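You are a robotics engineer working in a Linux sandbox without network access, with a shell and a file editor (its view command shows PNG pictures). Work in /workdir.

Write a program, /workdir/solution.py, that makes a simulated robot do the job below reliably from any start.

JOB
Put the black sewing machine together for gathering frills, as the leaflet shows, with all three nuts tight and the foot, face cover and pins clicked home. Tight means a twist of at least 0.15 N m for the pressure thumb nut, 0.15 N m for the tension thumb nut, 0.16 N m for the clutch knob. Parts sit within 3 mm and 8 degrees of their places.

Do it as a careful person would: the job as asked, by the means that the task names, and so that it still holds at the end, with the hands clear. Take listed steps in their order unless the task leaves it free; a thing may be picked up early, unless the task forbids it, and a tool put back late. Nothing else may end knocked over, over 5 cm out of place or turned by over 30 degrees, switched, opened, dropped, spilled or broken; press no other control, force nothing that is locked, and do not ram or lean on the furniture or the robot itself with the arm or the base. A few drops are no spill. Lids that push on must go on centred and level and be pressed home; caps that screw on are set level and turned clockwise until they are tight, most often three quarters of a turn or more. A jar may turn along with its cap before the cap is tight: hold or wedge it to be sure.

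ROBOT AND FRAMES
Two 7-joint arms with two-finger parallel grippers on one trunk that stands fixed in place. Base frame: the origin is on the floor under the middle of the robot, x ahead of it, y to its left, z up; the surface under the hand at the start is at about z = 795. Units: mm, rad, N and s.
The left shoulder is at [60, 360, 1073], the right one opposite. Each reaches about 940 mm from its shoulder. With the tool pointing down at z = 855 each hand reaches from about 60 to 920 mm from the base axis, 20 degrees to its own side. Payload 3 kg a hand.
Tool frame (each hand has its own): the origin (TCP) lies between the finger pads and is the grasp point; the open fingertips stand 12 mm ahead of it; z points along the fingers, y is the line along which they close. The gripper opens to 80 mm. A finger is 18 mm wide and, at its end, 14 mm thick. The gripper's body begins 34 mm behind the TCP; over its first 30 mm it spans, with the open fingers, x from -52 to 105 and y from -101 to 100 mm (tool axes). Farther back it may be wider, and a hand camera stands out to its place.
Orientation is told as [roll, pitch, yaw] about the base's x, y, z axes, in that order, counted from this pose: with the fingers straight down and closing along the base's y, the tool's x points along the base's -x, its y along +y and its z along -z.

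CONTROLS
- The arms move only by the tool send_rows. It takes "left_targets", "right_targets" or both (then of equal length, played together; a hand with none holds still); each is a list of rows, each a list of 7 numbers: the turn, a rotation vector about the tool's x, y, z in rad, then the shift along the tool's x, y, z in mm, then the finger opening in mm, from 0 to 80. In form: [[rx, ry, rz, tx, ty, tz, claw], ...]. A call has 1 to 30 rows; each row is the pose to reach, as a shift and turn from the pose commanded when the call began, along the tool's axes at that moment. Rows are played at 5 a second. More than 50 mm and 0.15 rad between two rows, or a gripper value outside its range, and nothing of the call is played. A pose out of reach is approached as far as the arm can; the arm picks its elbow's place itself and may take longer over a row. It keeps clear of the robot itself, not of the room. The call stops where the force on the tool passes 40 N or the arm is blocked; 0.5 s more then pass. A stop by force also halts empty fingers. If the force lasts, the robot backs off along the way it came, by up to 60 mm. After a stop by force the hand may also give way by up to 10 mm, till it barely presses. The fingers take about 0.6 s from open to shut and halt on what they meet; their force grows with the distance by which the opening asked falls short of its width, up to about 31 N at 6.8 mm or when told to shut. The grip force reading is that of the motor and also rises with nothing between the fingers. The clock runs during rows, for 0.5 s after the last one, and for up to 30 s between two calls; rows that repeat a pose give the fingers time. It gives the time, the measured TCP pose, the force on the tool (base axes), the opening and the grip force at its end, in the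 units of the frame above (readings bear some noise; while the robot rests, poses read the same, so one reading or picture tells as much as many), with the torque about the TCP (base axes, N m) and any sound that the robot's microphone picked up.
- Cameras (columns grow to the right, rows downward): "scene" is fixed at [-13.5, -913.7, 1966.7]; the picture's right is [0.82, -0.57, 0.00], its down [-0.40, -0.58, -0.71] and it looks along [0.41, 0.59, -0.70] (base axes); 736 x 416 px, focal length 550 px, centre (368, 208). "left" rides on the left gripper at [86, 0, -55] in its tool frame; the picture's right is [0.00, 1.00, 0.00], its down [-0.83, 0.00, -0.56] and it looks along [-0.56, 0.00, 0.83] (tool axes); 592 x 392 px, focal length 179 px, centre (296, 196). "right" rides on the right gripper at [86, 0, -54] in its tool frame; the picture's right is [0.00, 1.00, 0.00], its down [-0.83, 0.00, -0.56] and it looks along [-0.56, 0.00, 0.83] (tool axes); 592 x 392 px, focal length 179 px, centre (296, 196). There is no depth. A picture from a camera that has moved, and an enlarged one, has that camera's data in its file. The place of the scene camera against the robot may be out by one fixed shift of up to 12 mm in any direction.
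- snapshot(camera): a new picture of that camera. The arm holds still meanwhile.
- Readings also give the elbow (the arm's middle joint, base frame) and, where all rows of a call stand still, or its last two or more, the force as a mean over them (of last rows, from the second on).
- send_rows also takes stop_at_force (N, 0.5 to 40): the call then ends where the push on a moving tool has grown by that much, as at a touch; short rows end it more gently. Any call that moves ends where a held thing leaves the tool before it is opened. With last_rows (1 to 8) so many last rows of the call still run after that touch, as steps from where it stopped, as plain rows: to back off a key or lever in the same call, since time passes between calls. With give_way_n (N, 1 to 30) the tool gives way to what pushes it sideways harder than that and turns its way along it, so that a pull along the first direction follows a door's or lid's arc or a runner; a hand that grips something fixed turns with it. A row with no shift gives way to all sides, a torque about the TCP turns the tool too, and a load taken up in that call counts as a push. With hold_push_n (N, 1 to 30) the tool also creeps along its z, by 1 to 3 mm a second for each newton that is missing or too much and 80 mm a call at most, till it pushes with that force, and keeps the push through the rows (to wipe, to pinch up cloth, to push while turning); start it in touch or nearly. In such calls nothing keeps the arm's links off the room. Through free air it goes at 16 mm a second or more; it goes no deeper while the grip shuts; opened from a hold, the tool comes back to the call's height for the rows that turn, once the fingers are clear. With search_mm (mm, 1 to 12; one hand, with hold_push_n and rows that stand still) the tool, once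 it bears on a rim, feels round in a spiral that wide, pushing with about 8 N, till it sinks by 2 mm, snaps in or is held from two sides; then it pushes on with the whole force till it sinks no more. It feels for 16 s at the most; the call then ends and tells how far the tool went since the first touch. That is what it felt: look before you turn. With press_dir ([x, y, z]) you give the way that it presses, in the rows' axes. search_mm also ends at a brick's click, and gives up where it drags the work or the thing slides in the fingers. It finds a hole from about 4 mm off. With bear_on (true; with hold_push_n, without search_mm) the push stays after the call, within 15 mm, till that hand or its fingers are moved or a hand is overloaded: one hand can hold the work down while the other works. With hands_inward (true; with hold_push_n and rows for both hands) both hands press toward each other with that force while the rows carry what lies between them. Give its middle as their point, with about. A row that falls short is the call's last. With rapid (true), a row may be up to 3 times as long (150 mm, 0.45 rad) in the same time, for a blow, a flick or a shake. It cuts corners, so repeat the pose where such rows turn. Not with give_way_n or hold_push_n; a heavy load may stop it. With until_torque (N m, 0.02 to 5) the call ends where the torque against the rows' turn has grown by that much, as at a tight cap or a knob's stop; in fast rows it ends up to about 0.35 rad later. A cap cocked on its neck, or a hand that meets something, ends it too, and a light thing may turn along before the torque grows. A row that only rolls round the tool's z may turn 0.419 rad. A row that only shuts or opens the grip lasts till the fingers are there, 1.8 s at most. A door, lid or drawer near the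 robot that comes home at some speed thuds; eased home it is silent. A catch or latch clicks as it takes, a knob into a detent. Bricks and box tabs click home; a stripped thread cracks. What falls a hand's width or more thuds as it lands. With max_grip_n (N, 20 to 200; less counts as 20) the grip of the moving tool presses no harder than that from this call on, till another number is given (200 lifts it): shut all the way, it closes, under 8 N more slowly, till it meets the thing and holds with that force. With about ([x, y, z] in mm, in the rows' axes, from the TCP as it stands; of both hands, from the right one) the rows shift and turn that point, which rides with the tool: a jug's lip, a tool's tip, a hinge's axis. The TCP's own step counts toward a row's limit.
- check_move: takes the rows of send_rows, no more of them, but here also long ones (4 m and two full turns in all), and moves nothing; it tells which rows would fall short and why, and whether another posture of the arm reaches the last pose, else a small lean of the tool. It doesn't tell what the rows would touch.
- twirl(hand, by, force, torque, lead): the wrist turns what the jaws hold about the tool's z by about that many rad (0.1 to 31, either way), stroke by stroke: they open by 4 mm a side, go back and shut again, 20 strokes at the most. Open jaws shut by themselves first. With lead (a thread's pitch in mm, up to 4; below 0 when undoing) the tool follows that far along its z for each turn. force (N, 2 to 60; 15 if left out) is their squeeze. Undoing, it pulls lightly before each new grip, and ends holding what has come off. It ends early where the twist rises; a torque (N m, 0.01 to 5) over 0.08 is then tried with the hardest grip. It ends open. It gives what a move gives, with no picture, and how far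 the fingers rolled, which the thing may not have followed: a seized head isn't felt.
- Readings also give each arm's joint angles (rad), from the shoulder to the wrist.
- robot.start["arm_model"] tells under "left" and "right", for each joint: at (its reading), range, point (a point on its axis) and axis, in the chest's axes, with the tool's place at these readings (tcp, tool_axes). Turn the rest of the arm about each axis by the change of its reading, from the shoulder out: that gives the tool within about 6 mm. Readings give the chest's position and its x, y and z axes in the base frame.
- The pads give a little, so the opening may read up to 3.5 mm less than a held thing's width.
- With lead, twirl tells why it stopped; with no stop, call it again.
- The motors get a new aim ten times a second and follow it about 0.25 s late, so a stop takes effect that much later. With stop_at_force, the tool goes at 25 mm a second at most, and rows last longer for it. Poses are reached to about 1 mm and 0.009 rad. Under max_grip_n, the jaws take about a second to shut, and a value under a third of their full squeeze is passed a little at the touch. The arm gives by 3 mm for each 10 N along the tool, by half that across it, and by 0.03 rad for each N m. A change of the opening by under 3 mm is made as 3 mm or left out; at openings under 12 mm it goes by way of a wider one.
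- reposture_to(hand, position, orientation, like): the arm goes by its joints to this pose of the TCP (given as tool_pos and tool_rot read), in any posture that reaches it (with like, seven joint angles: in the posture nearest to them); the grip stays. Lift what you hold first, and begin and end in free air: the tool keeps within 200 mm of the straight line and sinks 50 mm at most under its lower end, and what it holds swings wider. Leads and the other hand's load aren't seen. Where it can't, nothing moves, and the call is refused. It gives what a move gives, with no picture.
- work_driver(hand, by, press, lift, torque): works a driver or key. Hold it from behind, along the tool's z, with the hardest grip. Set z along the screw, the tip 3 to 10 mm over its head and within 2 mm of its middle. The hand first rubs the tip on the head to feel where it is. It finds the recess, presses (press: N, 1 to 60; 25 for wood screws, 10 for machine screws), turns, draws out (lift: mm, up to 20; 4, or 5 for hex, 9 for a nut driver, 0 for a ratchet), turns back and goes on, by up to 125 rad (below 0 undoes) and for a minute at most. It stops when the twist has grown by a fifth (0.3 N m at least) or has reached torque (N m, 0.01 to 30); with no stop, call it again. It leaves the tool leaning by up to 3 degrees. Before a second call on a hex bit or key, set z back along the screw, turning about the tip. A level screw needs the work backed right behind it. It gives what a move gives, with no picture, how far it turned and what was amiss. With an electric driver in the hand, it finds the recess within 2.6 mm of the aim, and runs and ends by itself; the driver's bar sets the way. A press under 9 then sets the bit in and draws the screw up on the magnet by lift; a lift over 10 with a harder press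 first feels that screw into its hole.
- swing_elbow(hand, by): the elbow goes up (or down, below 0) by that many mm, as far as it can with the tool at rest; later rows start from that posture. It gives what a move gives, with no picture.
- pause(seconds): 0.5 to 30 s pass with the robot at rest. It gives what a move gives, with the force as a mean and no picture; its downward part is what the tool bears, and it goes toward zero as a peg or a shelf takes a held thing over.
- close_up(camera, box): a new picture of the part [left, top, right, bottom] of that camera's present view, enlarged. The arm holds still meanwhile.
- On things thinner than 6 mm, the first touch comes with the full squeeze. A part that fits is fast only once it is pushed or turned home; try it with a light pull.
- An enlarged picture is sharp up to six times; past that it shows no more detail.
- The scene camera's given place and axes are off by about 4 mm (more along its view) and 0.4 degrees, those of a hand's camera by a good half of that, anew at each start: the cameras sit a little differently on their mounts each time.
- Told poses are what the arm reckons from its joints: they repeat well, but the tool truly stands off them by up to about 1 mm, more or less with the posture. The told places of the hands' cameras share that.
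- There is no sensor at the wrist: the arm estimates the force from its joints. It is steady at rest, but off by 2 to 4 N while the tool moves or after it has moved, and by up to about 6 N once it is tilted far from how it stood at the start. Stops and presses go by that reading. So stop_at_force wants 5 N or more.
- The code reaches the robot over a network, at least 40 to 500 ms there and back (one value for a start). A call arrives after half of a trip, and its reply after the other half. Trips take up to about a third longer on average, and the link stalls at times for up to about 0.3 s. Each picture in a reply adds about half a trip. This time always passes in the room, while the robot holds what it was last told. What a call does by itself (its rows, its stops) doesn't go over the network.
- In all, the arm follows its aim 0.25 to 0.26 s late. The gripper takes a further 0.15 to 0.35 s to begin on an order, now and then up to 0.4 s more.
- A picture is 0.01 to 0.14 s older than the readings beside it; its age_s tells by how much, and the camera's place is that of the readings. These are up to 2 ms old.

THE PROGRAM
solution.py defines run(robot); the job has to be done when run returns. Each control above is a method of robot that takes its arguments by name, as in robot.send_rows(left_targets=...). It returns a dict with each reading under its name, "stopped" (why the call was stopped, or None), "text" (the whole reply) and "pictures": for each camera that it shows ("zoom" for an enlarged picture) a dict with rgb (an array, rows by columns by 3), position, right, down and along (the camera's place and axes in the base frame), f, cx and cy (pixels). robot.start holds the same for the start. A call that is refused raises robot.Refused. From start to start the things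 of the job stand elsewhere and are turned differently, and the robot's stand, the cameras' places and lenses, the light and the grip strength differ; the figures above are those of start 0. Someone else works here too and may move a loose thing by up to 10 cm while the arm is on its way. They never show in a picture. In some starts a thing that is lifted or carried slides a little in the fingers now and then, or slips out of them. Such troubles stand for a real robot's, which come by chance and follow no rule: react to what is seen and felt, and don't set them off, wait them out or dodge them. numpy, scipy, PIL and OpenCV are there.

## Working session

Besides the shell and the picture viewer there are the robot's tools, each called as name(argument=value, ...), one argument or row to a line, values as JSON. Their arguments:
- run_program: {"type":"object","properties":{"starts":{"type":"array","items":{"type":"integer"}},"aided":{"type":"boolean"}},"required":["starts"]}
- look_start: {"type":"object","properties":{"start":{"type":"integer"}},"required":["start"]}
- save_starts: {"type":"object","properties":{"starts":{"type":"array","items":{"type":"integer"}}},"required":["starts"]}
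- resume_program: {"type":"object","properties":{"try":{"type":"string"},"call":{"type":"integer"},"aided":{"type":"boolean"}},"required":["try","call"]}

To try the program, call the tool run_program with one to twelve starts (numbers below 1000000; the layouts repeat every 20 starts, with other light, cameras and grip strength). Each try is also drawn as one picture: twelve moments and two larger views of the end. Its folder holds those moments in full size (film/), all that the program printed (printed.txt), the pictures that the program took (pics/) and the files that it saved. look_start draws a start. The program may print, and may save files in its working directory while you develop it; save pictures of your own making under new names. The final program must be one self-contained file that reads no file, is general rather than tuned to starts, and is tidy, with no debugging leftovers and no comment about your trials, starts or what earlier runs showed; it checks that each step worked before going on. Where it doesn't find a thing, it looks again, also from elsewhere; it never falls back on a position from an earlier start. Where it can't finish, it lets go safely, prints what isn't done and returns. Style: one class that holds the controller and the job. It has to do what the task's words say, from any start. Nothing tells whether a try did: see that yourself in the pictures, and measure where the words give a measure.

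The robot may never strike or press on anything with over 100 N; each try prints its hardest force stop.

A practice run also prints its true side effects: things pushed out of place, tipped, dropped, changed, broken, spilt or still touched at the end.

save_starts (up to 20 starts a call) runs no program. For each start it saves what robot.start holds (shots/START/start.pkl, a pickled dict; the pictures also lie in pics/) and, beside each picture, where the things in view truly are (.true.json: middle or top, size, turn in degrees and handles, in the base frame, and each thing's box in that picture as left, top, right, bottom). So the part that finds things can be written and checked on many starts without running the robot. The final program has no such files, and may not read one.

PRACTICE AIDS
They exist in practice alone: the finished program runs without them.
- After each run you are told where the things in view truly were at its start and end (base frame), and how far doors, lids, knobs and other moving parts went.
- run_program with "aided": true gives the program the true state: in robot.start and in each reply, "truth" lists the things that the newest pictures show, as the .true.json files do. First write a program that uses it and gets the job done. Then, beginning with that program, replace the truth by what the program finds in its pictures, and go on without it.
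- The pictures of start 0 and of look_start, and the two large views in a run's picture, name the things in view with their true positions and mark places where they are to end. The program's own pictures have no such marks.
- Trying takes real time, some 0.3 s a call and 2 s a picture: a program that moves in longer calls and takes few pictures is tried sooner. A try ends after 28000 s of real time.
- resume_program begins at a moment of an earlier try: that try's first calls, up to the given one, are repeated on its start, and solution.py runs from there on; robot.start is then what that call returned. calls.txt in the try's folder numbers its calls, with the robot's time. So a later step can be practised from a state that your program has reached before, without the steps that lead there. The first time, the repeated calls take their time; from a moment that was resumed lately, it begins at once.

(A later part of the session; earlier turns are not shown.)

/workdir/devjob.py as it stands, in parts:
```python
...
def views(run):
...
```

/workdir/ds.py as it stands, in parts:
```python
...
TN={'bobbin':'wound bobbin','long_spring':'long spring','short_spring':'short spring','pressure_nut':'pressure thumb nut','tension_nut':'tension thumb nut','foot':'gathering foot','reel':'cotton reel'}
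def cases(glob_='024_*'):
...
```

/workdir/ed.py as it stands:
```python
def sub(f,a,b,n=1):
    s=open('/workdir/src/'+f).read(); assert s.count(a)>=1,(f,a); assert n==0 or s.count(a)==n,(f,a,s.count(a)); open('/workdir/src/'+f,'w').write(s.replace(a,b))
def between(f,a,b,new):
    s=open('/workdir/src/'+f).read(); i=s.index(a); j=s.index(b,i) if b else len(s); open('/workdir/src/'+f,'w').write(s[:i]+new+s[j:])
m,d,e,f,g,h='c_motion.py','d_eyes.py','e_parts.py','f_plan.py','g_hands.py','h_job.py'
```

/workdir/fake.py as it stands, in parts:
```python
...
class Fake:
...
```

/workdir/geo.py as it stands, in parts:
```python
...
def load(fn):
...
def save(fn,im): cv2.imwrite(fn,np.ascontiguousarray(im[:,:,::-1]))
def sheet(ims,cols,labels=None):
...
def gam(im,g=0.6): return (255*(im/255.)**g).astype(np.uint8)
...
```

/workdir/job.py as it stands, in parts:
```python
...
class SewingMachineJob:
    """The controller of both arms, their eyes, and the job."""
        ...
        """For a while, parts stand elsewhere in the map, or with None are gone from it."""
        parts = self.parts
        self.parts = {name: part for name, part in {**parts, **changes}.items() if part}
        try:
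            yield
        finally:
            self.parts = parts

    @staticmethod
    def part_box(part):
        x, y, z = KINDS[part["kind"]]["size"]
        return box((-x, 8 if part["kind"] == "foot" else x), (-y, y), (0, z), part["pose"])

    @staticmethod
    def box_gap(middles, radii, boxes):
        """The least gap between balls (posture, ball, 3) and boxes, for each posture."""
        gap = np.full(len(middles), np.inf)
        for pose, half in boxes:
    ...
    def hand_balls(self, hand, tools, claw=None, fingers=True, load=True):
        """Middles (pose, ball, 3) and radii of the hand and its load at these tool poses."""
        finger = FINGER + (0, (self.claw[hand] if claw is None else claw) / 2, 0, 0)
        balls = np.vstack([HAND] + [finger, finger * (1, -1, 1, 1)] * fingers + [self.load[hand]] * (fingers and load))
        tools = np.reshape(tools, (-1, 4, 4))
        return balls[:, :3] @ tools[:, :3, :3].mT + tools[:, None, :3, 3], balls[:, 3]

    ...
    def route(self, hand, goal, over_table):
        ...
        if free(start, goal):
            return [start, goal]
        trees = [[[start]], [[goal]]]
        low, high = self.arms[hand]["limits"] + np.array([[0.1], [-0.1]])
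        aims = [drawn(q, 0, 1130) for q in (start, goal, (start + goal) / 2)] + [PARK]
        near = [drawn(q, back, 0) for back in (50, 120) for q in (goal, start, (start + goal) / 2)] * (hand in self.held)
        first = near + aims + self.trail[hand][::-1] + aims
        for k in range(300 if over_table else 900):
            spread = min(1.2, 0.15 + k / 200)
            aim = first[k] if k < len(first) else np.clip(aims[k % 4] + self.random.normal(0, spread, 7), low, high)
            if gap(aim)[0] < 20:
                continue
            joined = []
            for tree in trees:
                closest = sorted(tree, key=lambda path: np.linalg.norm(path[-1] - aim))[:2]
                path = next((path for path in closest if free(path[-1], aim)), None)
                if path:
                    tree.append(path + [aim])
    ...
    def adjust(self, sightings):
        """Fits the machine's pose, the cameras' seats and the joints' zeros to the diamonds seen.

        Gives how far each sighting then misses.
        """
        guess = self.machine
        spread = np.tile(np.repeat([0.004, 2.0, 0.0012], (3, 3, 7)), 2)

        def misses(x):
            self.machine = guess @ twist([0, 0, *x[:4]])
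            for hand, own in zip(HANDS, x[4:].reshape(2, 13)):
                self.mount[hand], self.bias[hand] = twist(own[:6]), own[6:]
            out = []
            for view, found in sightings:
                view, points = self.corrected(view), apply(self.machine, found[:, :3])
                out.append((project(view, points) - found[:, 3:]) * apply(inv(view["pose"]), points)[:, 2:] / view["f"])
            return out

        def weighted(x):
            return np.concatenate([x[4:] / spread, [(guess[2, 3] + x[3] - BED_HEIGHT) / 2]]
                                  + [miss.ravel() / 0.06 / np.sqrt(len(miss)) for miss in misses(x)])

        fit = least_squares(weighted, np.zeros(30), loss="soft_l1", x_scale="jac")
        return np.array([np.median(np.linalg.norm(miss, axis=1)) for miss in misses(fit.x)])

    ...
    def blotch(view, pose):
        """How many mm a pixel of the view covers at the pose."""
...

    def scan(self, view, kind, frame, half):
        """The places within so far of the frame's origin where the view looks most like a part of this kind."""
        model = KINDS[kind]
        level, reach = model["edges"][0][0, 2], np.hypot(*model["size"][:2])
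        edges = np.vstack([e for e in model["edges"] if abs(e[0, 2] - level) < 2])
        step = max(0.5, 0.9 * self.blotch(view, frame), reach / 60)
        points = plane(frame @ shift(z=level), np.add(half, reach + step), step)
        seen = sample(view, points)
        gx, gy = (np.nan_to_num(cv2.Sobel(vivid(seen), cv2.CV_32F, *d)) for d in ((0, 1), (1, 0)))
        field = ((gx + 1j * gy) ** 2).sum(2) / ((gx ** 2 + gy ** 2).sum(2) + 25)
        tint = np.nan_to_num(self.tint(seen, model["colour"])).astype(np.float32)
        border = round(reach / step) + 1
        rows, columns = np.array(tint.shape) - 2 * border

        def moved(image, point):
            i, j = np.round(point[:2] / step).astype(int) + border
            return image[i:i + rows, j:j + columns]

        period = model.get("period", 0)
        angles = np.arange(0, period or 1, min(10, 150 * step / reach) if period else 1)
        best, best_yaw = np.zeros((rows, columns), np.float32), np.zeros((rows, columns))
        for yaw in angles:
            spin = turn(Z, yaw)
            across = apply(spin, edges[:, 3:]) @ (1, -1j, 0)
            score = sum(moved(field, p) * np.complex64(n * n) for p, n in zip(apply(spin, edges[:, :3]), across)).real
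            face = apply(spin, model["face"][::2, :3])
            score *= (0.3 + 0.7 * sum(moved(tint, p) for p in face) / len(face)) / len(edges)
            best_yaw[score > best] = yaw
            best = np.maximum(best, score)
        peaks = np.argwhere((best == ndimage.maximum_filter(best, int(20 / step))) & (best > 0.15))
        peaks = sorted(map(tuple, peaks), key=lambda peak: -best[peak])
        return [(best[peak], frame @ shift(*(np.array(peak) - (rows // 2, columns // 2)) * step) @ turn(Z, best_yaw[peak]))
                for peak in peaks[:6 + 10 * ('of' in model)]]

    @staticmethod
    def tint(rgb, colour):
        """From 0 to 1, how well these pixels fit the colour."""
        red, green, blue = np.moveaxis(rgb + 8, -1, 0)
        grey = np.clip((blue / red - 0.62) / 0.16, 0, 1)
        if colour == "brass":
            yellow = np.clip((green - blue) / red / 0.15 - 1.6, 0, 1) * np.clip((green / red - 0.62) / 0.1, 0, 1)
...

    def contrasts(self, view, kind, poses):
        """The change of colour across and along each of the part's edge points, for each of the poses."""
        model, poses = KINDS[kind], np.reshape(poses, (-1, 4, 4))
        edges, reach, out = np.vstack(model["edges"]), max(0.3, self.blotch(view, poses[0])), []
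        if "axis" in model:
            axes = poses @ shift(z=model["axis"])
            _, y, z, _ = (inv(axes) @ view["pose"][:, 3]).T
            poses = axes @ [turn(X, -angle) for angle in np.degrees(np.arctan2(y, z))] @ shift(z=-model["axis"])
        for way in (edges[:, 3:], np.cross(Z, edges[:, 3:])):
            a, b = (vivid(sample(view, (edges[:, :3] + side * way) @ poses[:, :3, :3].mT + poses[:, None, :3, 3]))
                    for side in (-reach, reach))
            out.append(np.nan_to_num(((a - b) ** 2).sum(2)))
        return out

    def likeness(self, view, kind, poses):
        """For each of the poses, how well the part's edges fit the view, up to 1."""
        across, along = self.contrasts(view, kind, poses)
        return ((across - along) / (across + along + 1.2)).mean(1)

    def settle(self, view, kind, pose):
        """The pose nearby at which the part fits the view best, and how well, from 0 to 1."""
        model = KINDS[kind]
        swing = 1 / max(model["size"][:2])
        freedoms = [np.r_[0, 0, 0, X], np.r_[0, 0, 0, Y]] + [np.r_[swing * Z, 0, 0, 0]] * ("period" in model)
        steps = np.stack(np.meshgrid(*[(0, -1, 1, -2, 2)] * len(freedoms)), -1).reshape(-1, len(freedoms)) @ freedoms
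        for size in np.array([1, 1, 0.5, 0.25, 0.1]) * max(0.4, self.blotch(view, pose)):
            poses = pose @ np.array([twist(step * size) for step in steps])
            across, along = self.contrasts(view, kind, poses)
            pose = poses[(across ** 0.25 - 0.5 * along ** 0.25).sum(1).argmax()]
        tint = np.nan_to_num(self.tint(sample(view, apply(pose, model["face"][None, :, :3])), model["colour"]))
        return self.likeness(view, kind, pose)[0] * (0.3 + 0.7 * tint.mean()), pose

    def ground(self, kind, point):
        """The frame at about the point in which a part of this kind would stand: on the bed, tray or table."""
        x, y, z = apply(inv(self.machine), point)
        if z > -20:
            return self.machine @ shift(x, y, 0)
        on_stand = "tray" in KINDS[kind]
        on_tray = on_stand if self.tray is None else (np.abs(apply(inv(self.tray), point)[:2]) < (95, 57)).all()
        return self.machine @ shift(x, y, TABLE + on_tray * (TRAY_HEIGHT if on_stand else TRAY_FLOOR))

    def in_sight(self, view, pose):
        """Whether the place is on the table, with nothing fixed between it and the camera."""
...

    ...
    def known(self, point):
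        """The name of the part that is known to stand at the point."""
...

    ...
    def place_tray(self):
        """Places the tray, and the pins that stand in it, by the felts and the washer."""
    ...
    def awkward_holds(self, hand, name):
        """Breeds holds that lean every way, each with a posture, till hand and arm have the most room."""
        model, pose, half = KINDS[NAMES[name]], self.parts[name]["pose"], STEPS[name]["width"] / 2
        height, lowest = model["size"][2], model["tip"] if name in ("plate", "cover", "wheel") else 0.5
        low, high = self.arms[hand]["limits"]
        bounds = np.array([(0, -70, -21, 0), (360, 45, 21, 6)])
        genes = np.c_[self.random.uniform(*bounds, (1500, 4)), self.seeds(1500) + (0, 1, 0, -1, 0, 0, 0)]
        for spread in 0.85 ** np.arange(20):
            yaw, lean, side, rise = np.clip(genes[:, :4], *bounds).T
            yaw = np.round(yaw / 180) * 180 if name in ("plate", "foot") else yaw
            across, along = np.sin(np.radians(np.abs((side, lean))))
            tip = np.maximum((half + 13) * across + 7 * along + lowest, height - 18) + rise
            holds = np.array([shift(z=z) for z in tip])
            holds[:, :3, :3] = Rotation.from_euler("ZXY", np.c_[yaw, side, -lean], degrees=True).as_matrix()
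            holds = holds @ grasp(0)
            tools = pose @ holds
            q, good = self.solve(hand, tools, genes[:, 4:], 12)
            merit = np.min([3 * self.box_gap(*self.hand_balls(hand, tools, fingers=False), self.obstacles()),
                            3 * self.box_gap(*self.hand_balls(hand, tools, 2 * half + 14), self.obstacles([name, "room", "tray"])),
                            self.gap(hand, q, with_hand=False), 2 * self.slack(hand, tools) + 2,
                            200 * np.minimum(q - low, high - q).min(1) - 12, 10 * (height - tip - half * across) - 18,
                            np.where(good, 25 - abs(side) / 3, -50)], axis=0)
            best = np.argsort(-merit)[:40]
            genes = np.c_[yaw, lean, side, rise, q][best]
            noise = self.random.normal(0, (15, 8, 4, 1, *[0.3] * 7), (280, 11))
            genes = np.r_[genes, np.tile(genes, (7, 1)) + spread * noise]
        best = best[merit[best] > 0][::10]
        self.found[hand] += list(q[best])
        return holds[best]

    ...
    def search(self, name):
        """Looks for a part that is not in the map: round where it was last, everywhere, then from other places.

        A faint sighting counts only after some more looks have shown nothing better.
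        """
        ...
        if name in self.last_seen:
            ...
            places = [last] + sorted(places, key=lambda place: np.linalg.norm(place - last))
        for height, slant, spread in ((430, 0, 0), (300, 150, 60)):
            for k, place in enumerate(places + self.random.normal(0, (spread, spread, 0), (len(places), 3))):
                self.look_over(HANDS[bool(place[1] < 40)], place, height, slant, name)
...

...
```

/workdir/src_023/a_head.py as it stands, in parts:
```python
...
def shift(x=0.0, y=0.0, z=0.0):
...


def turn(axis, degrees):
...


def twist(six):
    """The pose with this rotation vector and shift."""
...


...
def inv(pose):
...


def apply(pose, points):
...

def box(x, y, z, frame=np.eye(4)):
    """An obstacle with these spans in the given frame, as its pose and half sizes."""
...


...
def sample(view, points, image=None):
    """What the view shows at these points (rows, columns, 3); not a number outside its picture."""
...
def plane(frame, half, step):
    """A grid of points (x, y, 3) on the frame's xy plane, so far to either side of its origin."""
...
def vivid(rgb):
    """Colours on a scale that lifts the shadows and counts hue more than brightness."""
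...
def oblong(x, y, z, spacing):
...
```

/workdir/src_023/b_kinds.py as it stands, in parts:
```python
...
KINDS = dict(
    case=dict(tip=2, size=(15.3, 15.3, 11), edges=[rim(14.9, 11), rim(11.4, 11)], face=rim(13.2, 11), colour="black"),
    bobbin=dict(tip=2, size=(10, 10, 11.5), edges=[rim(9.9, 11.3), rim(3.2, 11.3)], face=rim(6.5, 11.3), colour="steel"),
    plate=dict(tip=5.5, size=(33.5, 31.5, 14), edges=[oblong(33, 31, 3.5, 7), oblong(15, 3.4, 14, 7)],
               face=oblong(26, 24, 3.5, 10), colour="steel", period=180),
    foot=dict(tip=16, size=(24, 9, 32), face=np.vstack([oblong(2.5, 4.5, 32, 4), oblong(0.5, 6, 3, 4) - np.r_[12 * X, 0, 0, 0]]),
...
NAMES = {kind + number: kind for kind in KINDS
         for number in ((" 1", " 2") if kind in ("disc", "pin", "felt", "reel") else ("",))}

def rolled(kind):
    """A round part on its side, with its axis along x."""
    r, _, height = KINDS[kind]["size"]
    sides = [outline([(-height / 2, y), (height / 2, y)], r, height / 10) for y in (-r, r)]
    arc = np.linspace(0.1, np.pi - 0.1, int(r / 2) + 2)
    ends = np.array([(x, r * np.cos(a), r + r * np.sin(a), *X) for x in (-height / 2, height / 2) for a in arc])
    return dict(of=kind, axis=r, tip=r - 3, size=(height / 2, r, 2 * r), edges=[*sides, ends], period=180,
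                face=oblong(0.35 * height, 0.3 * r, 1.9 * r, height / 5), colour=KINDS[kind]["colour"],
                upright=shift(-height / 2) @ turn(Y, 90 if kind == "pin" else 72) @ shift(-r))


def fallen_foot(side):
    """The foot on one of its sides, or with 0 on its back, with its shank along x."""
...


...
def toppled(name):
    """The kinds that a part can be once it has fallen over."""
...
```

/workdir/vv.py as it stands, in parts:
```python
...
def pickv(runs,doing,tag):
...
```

View /workdir/v/a.png

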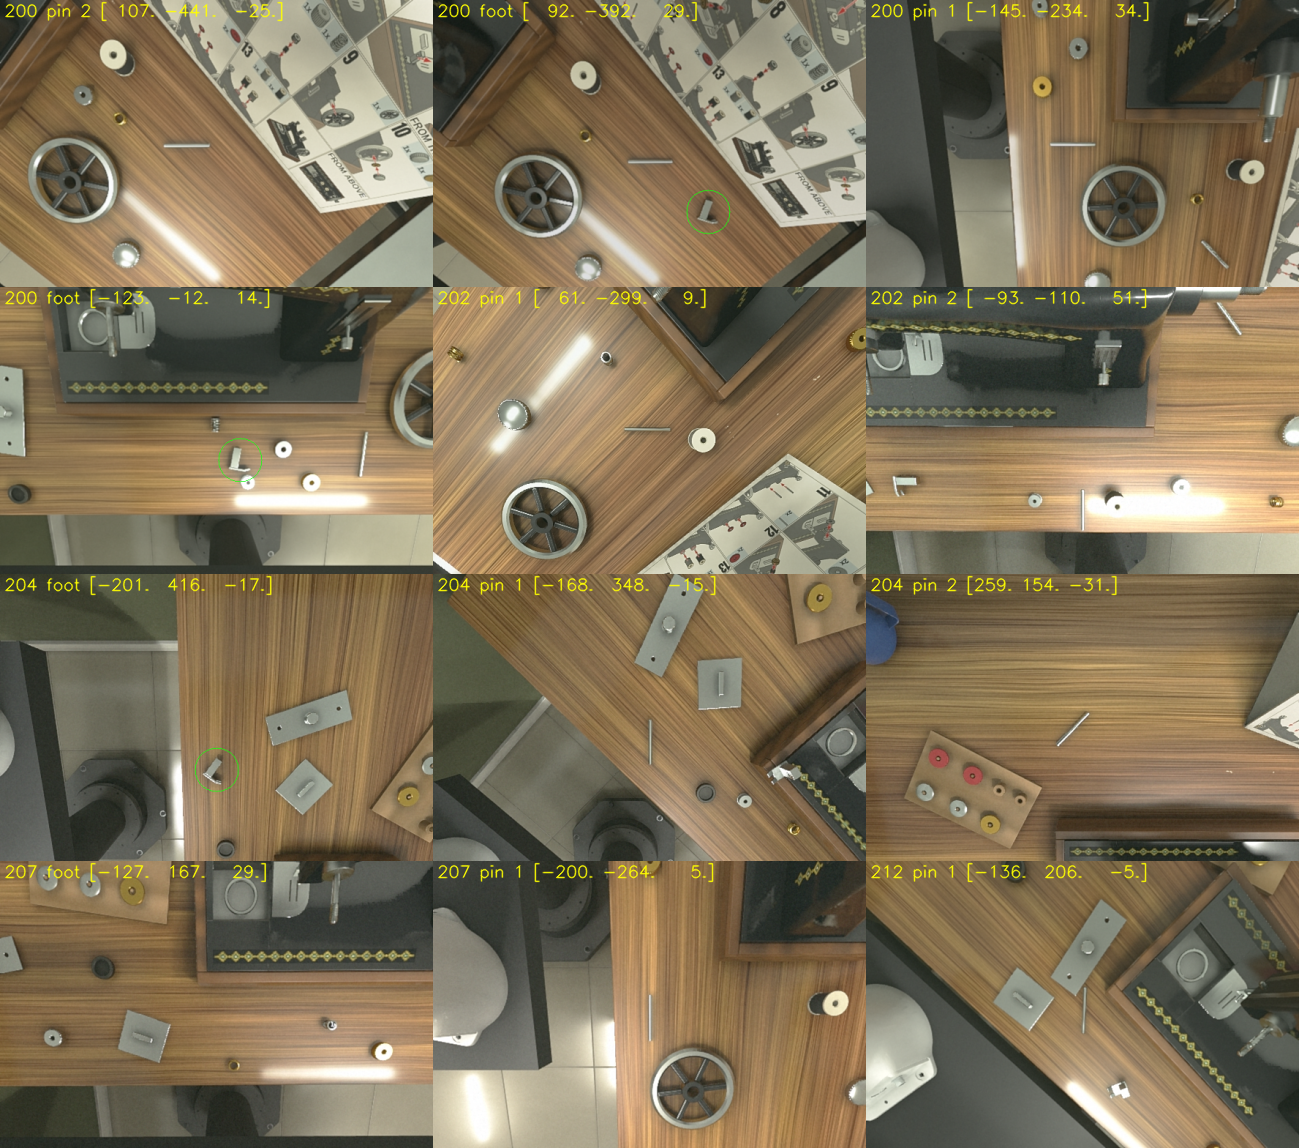

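```bash
cd /workdir; python3 - <<'EOF'
from ds import *
last=None
for v in views('024_start207'):
    for t in v['truth'] or []:
        if t['name']=='gathering foot':
            p=apply(inv(v['machine']),np.array(t['centre'],float)).round().tolist() if v['machine'] is not None else None
            if p!=last: print(v['n'],p,t['size']); last=p
EOF
grep -n "dropped foot" runs/024_start207/trace.txt
python3 - <<'EOF'
import sys; sys.path.append('/workdir')
from ed import *
between('b_kinds.py',"def rolled(kind):","def fallen_foot",'''def rolled(kind):
    """A round part on its side, with its axis along x. It is known by its patch of colour and the bare ground around."""
    r, _, height = KINDS[kind]["size"]
    x, spacing, margin = height / 2, min(3, r), 2.5 + r / 5
    face = np.vstack([oblong(x - 1, r - 1.5, r, spacing)] + [oblong(x / 2, r / 2, r, 2 * spacing)] * (r > 4))
    return dict(of=kind, tip=r - 3, size=(x, r, 2 * r), face=face, around=oblong(x + margin, r + margin, r, spacing),
                period=180, upright=shift(-x) @ turn(Y, 90 if kind == "pin" else 72) @ shift(-r))


''')
between(e,"    def scan(","    @staticmethod\n    def tint",'''    def scan(self, view, kind, frame, half):
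        """The places within so far of the frame's origin where the view looks most like a part of this kind."""
        model, rolled = KINDS[kind], "around" in KINDS[kind]
        level = (model["face"] if rolled else model["edges"][0])[0, 2]
        reach = np.hypot(*model["size"][:2]) + 9 * rolled
        step = max(0.5, 0.9 * self.blotch(view, frame), reach / 60)
        points = plane(frame @ shift(z=level), np.add(half, reach + step), step)
        border = round(reach / step) + 1
        rows, columns = np.array(points.shape[:2]) - 2 * border

        def mean(image, places, weights=None):
            """For each place of the part, the mean of the image at these points of it."""
            corners = np.round(apply(spin, places[:, :3])[:, :2] / step).astype(int) + border
            weights = np.ones(len(places), np.float32) if weights is None else weights
            return sum(image[i:i + rows, j:j + columns] * w for (i, j), w in zip(corners, weights)).real / len(places)

        if rolled:
            odd = np.nan_to_num(sample(view, points, self.oddness(view, frame)))
        else:
            edges, seen = np.vstack([e for e in model["edges"] if abs(e[0, 2] - level) < 2]), sample(view, points)
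            gx, gy = (np.nan_to_num(cv2.Sobel(vivid(seen), cv2.CV_32F, *d)) for d in ((0, 1), (1, 0)))
            field = ((gx + 1j * gy) ** 2).sum(2) / ((gx ** 2 + gy ** 2).sum(2) + 25)
            tint = np.nan_to_num(self.tint(seen, model["colour"])).astype(np.float32)
        period = model.get("period", 0)
        best, best_yaw = np.zeros((rows, columns), np.float32), np.zeros((rows, columns))
        for yaw in np.arange(0, period or 1, np.clip(150 * step / reach, 5 * rolled, 10) if period else 1):
            spin = turn(Z, yaw)
            if rolled:
                score = mean(odd, model["face"][::2]) - mean(odd, model["around"][::2])
            else:
                across = (apply(spin, edges[:, 3:]) @ (1, -1j, 0)).astype(np.complex64)
                score = mean(field, edges, across ** 2) * (0.3 + 0.7 * mean(tint, model["face"][::2]))
            best_yaw[score > best] = yaw
            best = np.maximum(best, score)
        peaks = np.argwhere((best == ndimage.maximum_filter(best, int(20 / step))) & (best > 0.15))
        peaks = sorted(map(tuple, peaks), key=lambda peak: -best[peak])
        return [(best[peak], frame @ shift(*(np.array(peak) - (rows // 2, columns // 2)) * step) @ turn(Z, best_yaw[peak]))
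                for peak in peaks[:16 if "of" in model else 6]]

    def oddness(self, view, pose):
        """From 0 to 1, how much each pixel differs from the ground at the pose: the wooden table or the black bed."""
        rgb = cv2.GaussianBlur(view["rgb"], (0, 0), max(0.5, 0.7 / self.blotch(view, pose)))
        if pose[2, 3] > self.machine[2, 3] - 20:
            return np.clip(rgb[..., 1] / 80 - 1, 0, 1)
        hue = -np.diff(np.log(rgb + 10), axis=2)
        wood = np.median(hue[hue.sum(2) >= min(0.45, hue.sum(2).max())], axis=0)
        return np.clip(np.linalg.norm((hue - wood) / (0.16, 0.3), axis=2) - 0.25, 0, 1).astype(np.float32)

''')
between(e,"    def contrasts(","    def ground(",'''    def contrasts(self, view, kind, poses):
        """The change of colour across and along each of the part's edge points, for each of the poses."""
        edges, reach, out = np.vstack(KINDS[kind]["edges"]), max(0.3, self.blotch(view, poses[0])), []
        for way in (edges[:, 3:], np.cross(Z, edges[:, 3:])):
            a, b = (vivid(sample(view, spread(poses, edges[:, :3] + side * way))) for side in (-reach, reach))
            out.append(np.nan_to_num(((a - b) ** 2).sum(2)))
        return out

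    def likeness(self, view, kind, poses):
        """For each of the poses, how well the part fits the view, up to 1."""
        model, poses = KINDS[kind], np.reshape(poses, (-1, 4, 4))
        if "around" in model:
            odd = self.oddness(view, poses[0])
            face, around = (np.nan_to_num(sample(view, spread(poses, model[points][:, :3]), odd), nan=unseen).mean(1)
                            for points, unseen in (("face", 0), ("around", 1)))
            return face - around
        across, along = self.contrasts(view, kind, poses)
        return ((across - along) / (across + along + 1.2)).mean(1)

    def settle(self, view, kind, pose):
        """The pose nearby at which the part fits the view best, and how well, from 0 to 1."""
        model = KINDS[kind]
        swing = 1 / max(model["size"][:2])
        freedoms = [np.r_[0, 0, 0, X], np.r_[0, 0, 0, Y]] + [np.r_[swing * Z, 0, 0, 0]] * ("period" in model)
        steps = np.stack(np.meshgrid(*[(0, -1, 1, -2, 2)] * len(freedoms)), -1).reshape(-1, len(freedoms)) @ freedoms
        for size in np.array([1, 1, 0.5, 0.25, 0.1]) * max(0.8 if "around" in model else 0.4, self.blotch(view, pose)):
            poses = pose @ np.array([twist(step * size) for step in steps])
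            if "around" in model:
                pose = poses[self.likeness(view, kind, poses).argmax()]
            else:
                across, along = self.contrasts(view, kind, poses)
                pose = poses[(across ** 0.25 - 0.5 * along ** 0.25).sum(1).argmax()]
        if "around" in model:
            return 0.8 * self.likeness(view, kind, pose)[0], pose
        tint = np.nan_to_num(self.tint(sample(view, spread([pose], model["face"][:, :3])), model["colour"]))
        return self.likeness(view, kind, pose)[0] * (0.3 + 0.7 * tint.mean()), pose

''')
sub('a_head.py','''def box(x, y, z''','''def spread(poses, points):
    """The points (point, 3) as each of the poses carries them (pose, point, 3)."""
    poses = np.reshape(poses, (-1, 4, 4))
    return points @ poses[:, :3, :3].mT + poses[:, None, :3, 3]


def box(x, y, z''')
sub(m,'''        tools = np.reshape(tools, (-1, 4, 4))
        return balls[:, :3] @ tools[:, :3, :3].mT + tools[:, None, :3, 3], balls[:, 3]''','''        return spread(tools, balls[:, :3]), balls[:, 3]''')
sub(h,"for height, slant, spread in","for height, slant, scatter in"); sub(h,"(spread, spread, 0)","(scatter, scatter, 0)")
sub(m,"spread = min(1.2","scatter = min(1.2"); sub(m,"normal(0, spread, 7)","normal(0, scatter, 7)")
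sub(f,"for spread in 0.85","for scatter in 0.85"); sub(f,"+ spread * noise","+ scatter * noise")
sub(d,"spread = np.tile","scatter = np.tile"); sub(d,"x[4:] / spread","x[4:] / scatter")
sub(e,'''model, rolled = KINDS[kind], "around" in KINDS[kind]''','''model, lying = KINDS[kind], "around" in KINDS[kind]''')
s=open('/workdir/src/'+e).read().replace("if rolled","if lying").replace("* rolled","* lying"); open('/workdir/src/'+e,'w').write(s)
EOF
sh build.sh
cat > t_ly2.py <<'EOF'
from ds import *
J=SewingMachineJob(Fake(0))
for c in cases():
    if not re.fullmatch(sys.argv[1],c['name']): continue
    v=next((v for v in c['views'] if v['tags'][0]=='look_over' and v['span']>200),None)
    if v is None: continue
    J.__dict__.update(pickle.load(open(f"runs/024_start{c['run']}/map.pkl",'rb'))); J.place_tray(); rgb(v); Mi=inv(J.machine)
    tr=[apply(Mi,np.array(t['centre'],float))[:2].round().tolist() for t in v['truth'] or [] if t['name']==TN.get(NAMES[c['name']])]
    o=f"{c['run']} {c['name'][:9]:9} {tr}"; t0=time.time()
    for kind in toppled(c['name']):
        H=[(s,p) for fr,half in((J.ground(kind,v['point']),(300,300)),(J.machine,(85,176))) for s,p in J.scan(v,kind,fr,half) if s>0.3 and J.in_sight(v,p)]
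        for s,p in sorted(H,key=lambda h:-h[0])[:4]:
            q=apply(Mi,p[:3,3]); o+=f" | {s:.2f}/{J.settle(v,kind,p)[0]:.2f} ({q[0]:.0f},{q[1]:.0f}{' bed' if q[2]>-20 else ''}) {(J.known(p[:3,3]) or '')[:5]}"
    print(o,f'{time.time()-t0:.1f}s')
EOF
python3 t_ly2.py 'pin .|reel .|.*spring|bobbin|.*nut'
```

```text
9 [-171.0, 202.0, -44.0] [18.0, 32.0, 32.0]
12 [-171.0, 200.0, -43.0] [18.0, 32.0, 32.0]
14 [-172.0, 201.0, -43.0] [18.0, 32.0, 32.0]
17 [-171.0, 201.0, -45.0] [18.0, 32.0, 32.0]
21 [-171.0, 201.0, -44.0] [18.0, 32.0, 32.0]
27 [-171.0, 201.0, -45.0] [18.0, 32.0, 32.0]
23:#267 494s == dropped foot [-127.0, 167.1, 29.3] 50
200 bobbin    [[-182.0, -100.0]] | 0.95/0.76 (-181,-100)  | 0.88/0.58 (34,-315) short | 0.78/0.62 (-187,163) foot | 0.76/0.60 (26,-268) press 0.7s
200 pin 2     [] | 0.76/0.60 (79,-414)  | 0.55/0.36 (170,-279)  | 0.50/0.40 (155,-606)  0.7s
200 pressure_ [[-186.0, -111.0]] | 0.85/0.67 (-199,-62)  | 0.80/0.62 (-184,-110)  | 0.77/0.60 (-190,154) foot | 0.64/0.52 (-32,-294) wheel 0.7s
200 long_spri [[-118.0, -10.0]] | 0.81/0.64 (-117,-9)  | 0.79/0.47 (-32,-298) wheel | 0.67/0.51 (-129,-299) wheel | 0.66/0.34 (-66,-305) wheel 0.7s
200 pin 1     [] | 0.89/0.70 (75,-409)  | 0.83/0.67 (-163,-235)  | 0.54/0.36 (-257,-81)  0.7s
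200 reel 1    [[18.0, -535.0], [241.0, -129.0]] | 0.93/0.76 (19,-537)  0.5s
202 short_spr [[-200.0, -414.0]] | 0.96/0.76 (-47,-273) long_ | 0.70/0.53 (61,-574) wheel | 0.70/0.54 (71,-460) wheel | 0.69/0.56 (76,-538) wheel 0.7s
202 pressure_ [[-115.0, -335.0]] | 0.67/0.54 (114,-259) reel  | 0.66/0.17 (-191,-160) reel  | 0.60/0.47 (87,-542) wheel | 0.59/0.27 (212,-555)  0.8s
202 bobbin    [[-40.0, -320.0]] | 0.96/0.77 (-41,-320)  | 0.91/0.41 (-191,-160) reel  | 0.82/0.51 (38,-556) wheel | 0.81/0.61 (-46,-271) long_ 0.7s
202 pin 1     [] | 0.84/0.70 (56,-302)  | 0.55/0.34 (219,-446)  | 0.52/0.40 (236,-203)  0.7s
202 reel 1    [[-143.0, -509.0], [123.0, -256.0]] | 0.95/0.77 (-143,-509)  | 0.77/0.62 (-96,-423) knob | 0.58/0.36 (43,-510) wheel | 0.42/0.31 (29,-561) wheel 0.9s
202 long_spri [[108.0, -314.0]] | 0.81/0.64 (-200,-414)  | 0.81/0.61 (108,-314)  | 0.72/0.57 (70,-569) wheel | 0.66/0.53 (-183,-258)  0.7s
202 pin 2     [] | 0.77/0.63 (50,-309)  | 0.43/0.36 (-13,97 bed)  | 0.40/0.30 (-72,133 bed)  | 0.37/0.28 (-22,72 bed)  0.5s
204 reel 1    [[-225.0, -409.0], [50.0, -249.0]] | 0.76/0.58 (-121,-315) knob | 0.75/0.61 (-224,-409)  0.6s
204 pin 1     [] | 0.94/0.75 (-189,323)  | 0.58/0.47 (-81,286) plate | 0.58/0.46 (-41,332) plate | 0.53/0.43 (-37,295) plate 0.9s
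204 pressure_ [[-203.0, 422.0]] | 0.93/0.73 (-204,421)  | 0.67/0.52 (-181,204) case | 0.60/0.47 (-14,418) cover | 0.59/0.47 (-23,443) cover 0.8s
204 long_spri [[-194.0, -142.0]] | 0.90/0.37 (40,-248) reel  | 0.81/0.65 (-121,58) short | 0.76/0.60 (-146,156) bobbi | 0.69/0.46 (-49,-430) wheel 0.7s
204 tension_n [] | 0.84/0.55 (50,-441) wheel | 0.81/0.54 (-37,-358) wheel | 0.72/0.53 (-196,-196)  | 0.70/0.54 (-175,-411)  0.7s
204 bobbin    [[-150.0, 284.0]] | 0.90/0.71 (-150,283)  | 0.84/0.66 (-196,324)  | 0.78/0.62 (-197,312)  | 0.66/0.25 (-258,404)  0.7s
204 pin 2     [] | 0.93/0.75 (242,170)  | 0.52/0.44 (85,-111 bed)  | 0.52/0.41 (241,-119)  | 0.48/0.37 (233,-146)  0.8s
204 short_spr [[203.0, 131.0]] | 0.87/0.43 (253,-97)  | 0.84/0.36 (128,349) disc  | 0.67/0.53 (-7,67 bed)  | 0.59/0.43 (178,315) felt  0.6s
207 tension_n [] | 0.82/0.47 (83,-132 bed)  | 0.76/0.59 (19,70 bed)  | 0.73/0.57 (1,67 bed)  | 0.68/0.51 (201,43)  0.4s
207 pressure_ [[175.0, 11.0]] | 0.88/0.68 (175,11)  | 0.66/0.24 (55,-248) reel  | 0.59/0.26 (15,-248)  | 0.57/0.46 (223,-70) reel  0.8s
207 long_spri [] | 0.79/0.63 (-8,67 bed)  | 0.75/0.61 (-12,91 bed)  | 0.72/0.58 (268,49)  | 0.64/0.28 (83,-111 bed)  0.4s
207 pin 1     [] | 0.77/0.61 (-201,-279)  0.4s
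207 reel 1    [] | 0.67/0.54 (-226,-250)  0.5s
212 pressure_ [[-157.0, 371.0]] | 0.95/0.77 (16,394) bobbi | 0.87/0.69 (-156,371)  | 0.80/0.63 (-76,391) case | 0.64/0.27 (-28,654)  0.8s
212 pin 1     [] | 0.85/0.75 (-143,194)  | 0.66/0.43 (-72,57 bed)  | 0.64/0.42 (-72,41 bed)  | 0.63/0.43 (-72,25 bed)  0.5s
212 short_spr [] | 0.73/0.59 (24,393) bobbi | 0.72/0.56 (-186,400)  | 0.71/0.28 (-15,654)  | 0.70/0.28 (-181,654)  0.7s
212 bobbin    [] | 0.95/0.77 (-180,176)  | 0.73/0.56 (-185,398)  | 0.67/0.52 (-148,-117) tensi | 0.67/0.30 (-261,472)  0.7s
212 tension_n [] | 0.77/0.61 (-80,386) case | 0.65/0.49 (-194,80) foot | 0.64/0.31 (-261,538)  | 0.64/0.28 (-64,653)  0.7s
217 pin 1     [] | 0.74/0.60 (-174,-584)  | 0.71/0.21 (-172,-413) wheel | 0.68/0.16 (-148,-413) wheel 0.6s
217 pressure_ [[-65.0, -560.0]] | 0.65/0.53 (112,-308) reel  | 0.65/0.52 (-66,-561)  | 0.64/0.52 (40,-442) reel  | 0.61/0.26 (133,-279) reel  0.7s
217 short_spr [[52.0, -649.0]] | 0.77/0.29 (227,-445)  | 0.69/0.54 (-142,-350) wheel | 0.67/0.53 (54,-650)  | 0.67/0.28 (204,-264)  0.7s
217 tension_n [] | 0.87/0.42 (121,-432) knob | 0.74/0.59 (33,-439) reel  | 0.71/0.49 (-79,-395) wheel | 0.71/0.56 (-82,-439) wheel 0.7s
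217 reel 1    [[-225.0, -277.0], [118.0, -299.0]] | 0.77/0.62 (125,-299) reel  | 0.72/0.56 (131,-427) knob | 0.50/-0.01 (203,-352)  0.7s
217 long_spri [[-30.0, -558.0]] | 0.82/0.63 (-28,-558)  | 0.74/0.58 (-139,-349) wheel | 0.72/0.58 (-194,-383) wheel | 0.70/0.58 (26,-336)  0.7s
217 pin 2     [] | 0.94/0.75 (202,-79)  | 0.54/0.36 (222,-414)  | 0.51/0.42 (195,-217)  | 0.33/0.26 (86,-168 bed)  0.7s
```

```bash
cd /workdir; sed -i "s/if s>0.3 and J.in_sight(v,p)\]/if s>0.3 and J.in_sight(v,p) and J.known(p[:3,3]) in (None,c['name'])]/; s/\[:4\]:/[:3]:/" t_ly2.py; python3 t_ly2.py 'reel .|.*spring' | cut -c1-150; ls runs/024_start207/film; python3 vv.py 024_start207 'foot' 'look_over' 4 60 >/dev/null; python3 - <<'EOF'
from vv import *
V=[v for v in pickv('024_start207','foot','^look_over') if v['span']>200][:12]
save('v/a.png',sheet([gam(cv2.resize(rgb(v)['rgb'],(433,287),interpolation=cv2.INTER_AREA),0.7) for v in V],3,[f"#{v['n']}" for v in V]))
EOF
```

```text
200 long_spri [[-118.0, -10.0]] | 0.81/0.64 (-117,-9)  | 0.64/0.52 (-70,176 bed)  | 0.55/0.44 (-5,91 bed)  0.4s
200 reel 1    [[18.0, -535.0], [241.0, -129.0]] | 0.93/0.76 (19,-537)  0.5s
202 short_spr [[-200.0, -414.0]] | 0.66/0.48 (-199,-417)  | 0.62/0.28 (-260,-247)  0.4s
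202 reel 1    [[-143.0, -509.0], [123.0, -256.0]] | 0.95/0.77 (-143,-509)  0.5s
202 long_spri [[108.0, -314.0]] | 0.81/0.64 (-200,-414)  | 0.81/0.61 (108,-314)  | 0.66/0.53 (-183,-258)  0.6s
204 reel 1    [[-225.0, -409.0], [50.0, -249.0]] | 0.75/0.61 (-224,-409)  0.5s
204 long_spri [[-194.0, -142.0]] | 0.67/0.52 (-199,-6)  | 0.49/0.38 (-18,89 bed)  | 0.39/0.19 (12,67 bed)  0.3s
204 short_spr [[203.0, 131.0]] | 0.87/0.43 (253,-97)  | 0.67/0.53 (-7,67 bed)  | 0.55/0.42 (8,91 bed)  0.3s
207 long_spri [] | 0.79/0.63 (-8,67 bed)  | 0.75/0.61 (-12,91 bed)  | 0.72/0.58 (268,49)  0.3s
207 reel 1    [] | 0.67/0.54 (-226,-250)  0.5s
212 short_spr [] | 0.72/0.56 (-186,400)  | 0.71/0.28 (-15,654)  | 0.70/0.28 (-181,654)  0.6s
217 short_spr [[52.0, -649.0]] | 0.77/0.29 (227,-445)  | 0.67/0.53 (54,-650)  | 0.67/0.28 (204,-264)  0.6s
217 reel 1    [[-225.0, -277.0], [118.0, -299.0]] | 0.50/-0.01 (203,-352)  0.5s
217 long_spri [[-30.0, -558.0]] | 0.82/0.63 (-28,-558)  | 0.70/0.58 (26,-336)  0.4s
00_0s.png
01_57s.png
02_108s.png
03_176s.png
04_277s.png
05_423s.png
06_583s.png
07_761s.png
08_941s.png
09_1158s.png
10_1428s.png
11_1710s.png
```

View /workdir/v/a.png

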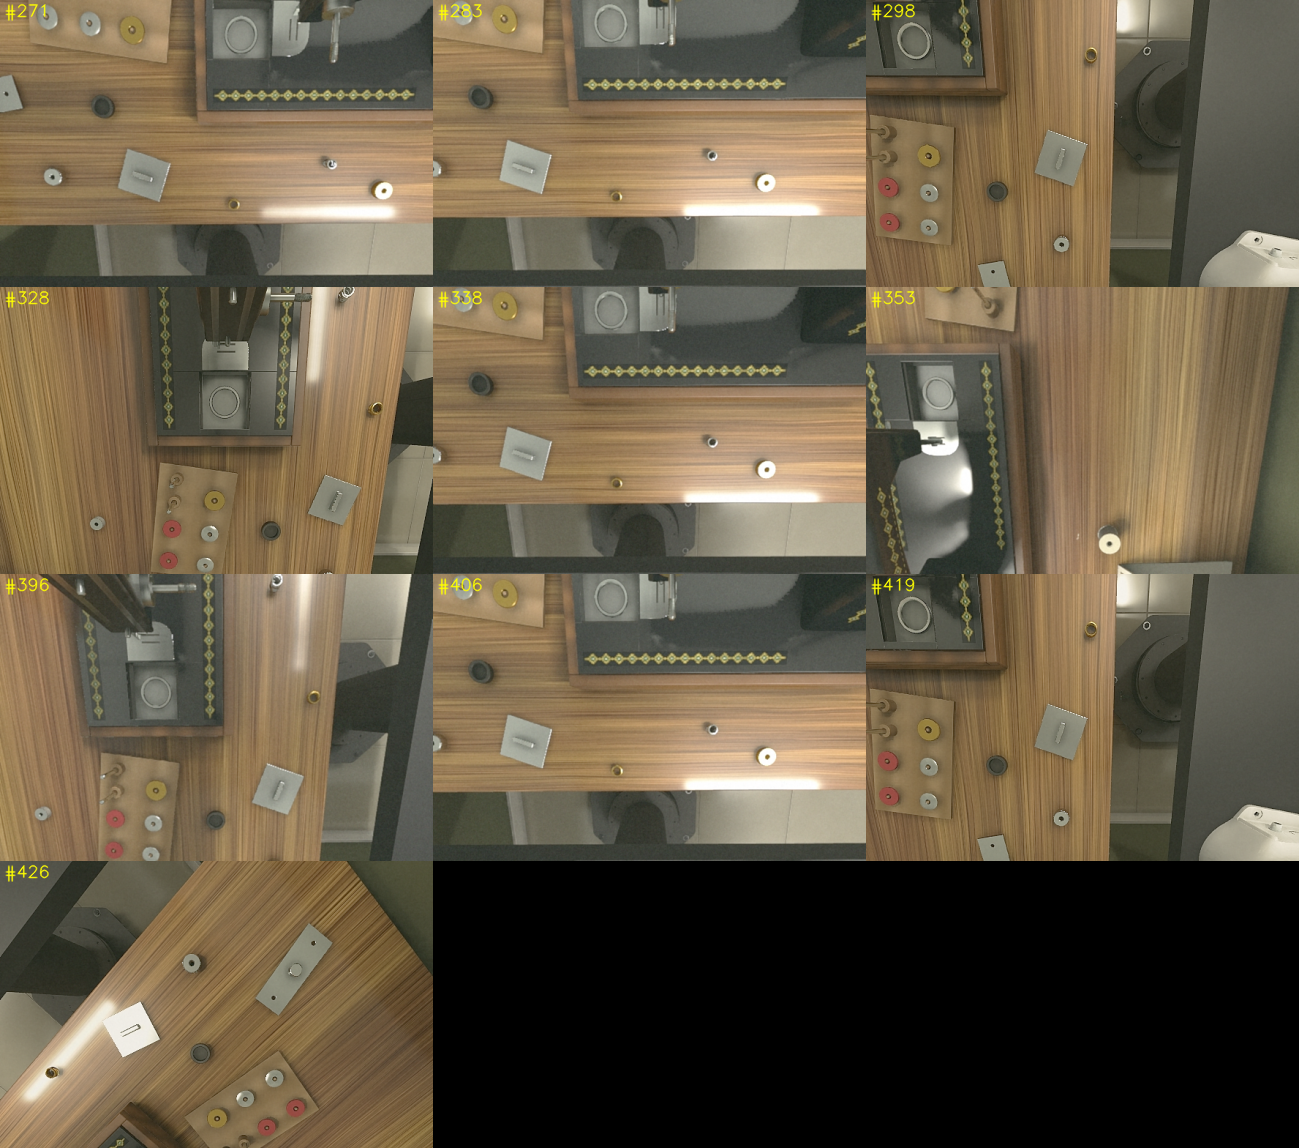

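```bash
cd /workdir && wc -l src/*.py && cat build.sh && cat stub.py && cat ed.py
```

```text
  140 src/a_head.py
   39 src/b_const.py
   71 src/b_kinds.py
   39 src/b_steps.py
  450 src/c_motion.py
  183 src/d_eyes.py
  195 src/e_parts.py
  179 src/f_plan.py
  264 src/g_hands.py
   92 src/h_job.py
 1652 total
cat src/[a-z]_*.py > job.py
import sys; sys.path.append('/workdir')
from devjob import *
def run(robot):
    begin(Dev,robot,0).work()
def sub(f,a,b,n=1):
    s=open('/workdir/src/'+f).read(); assert s.count(a)>=1,(f,a); assert n==0 or s.count(a)==n,(f,a,s.count(a)); open('/workdir/src/'+f,'w').write(s.replace(a,b))
def between(f,a,b,new):
    s=open('/workdir/src/'+f).read(); i=s.index(a); j=s.index(b,i) if b else len(s); open('/workdir/src/'+f,'w').write(s[:i]+new+s[j:])
m,d,e,f,g,h='c_motion.py','d_eyes.py','e_parts.py','f_plan.py','g_hands.py','h_job.py'
```

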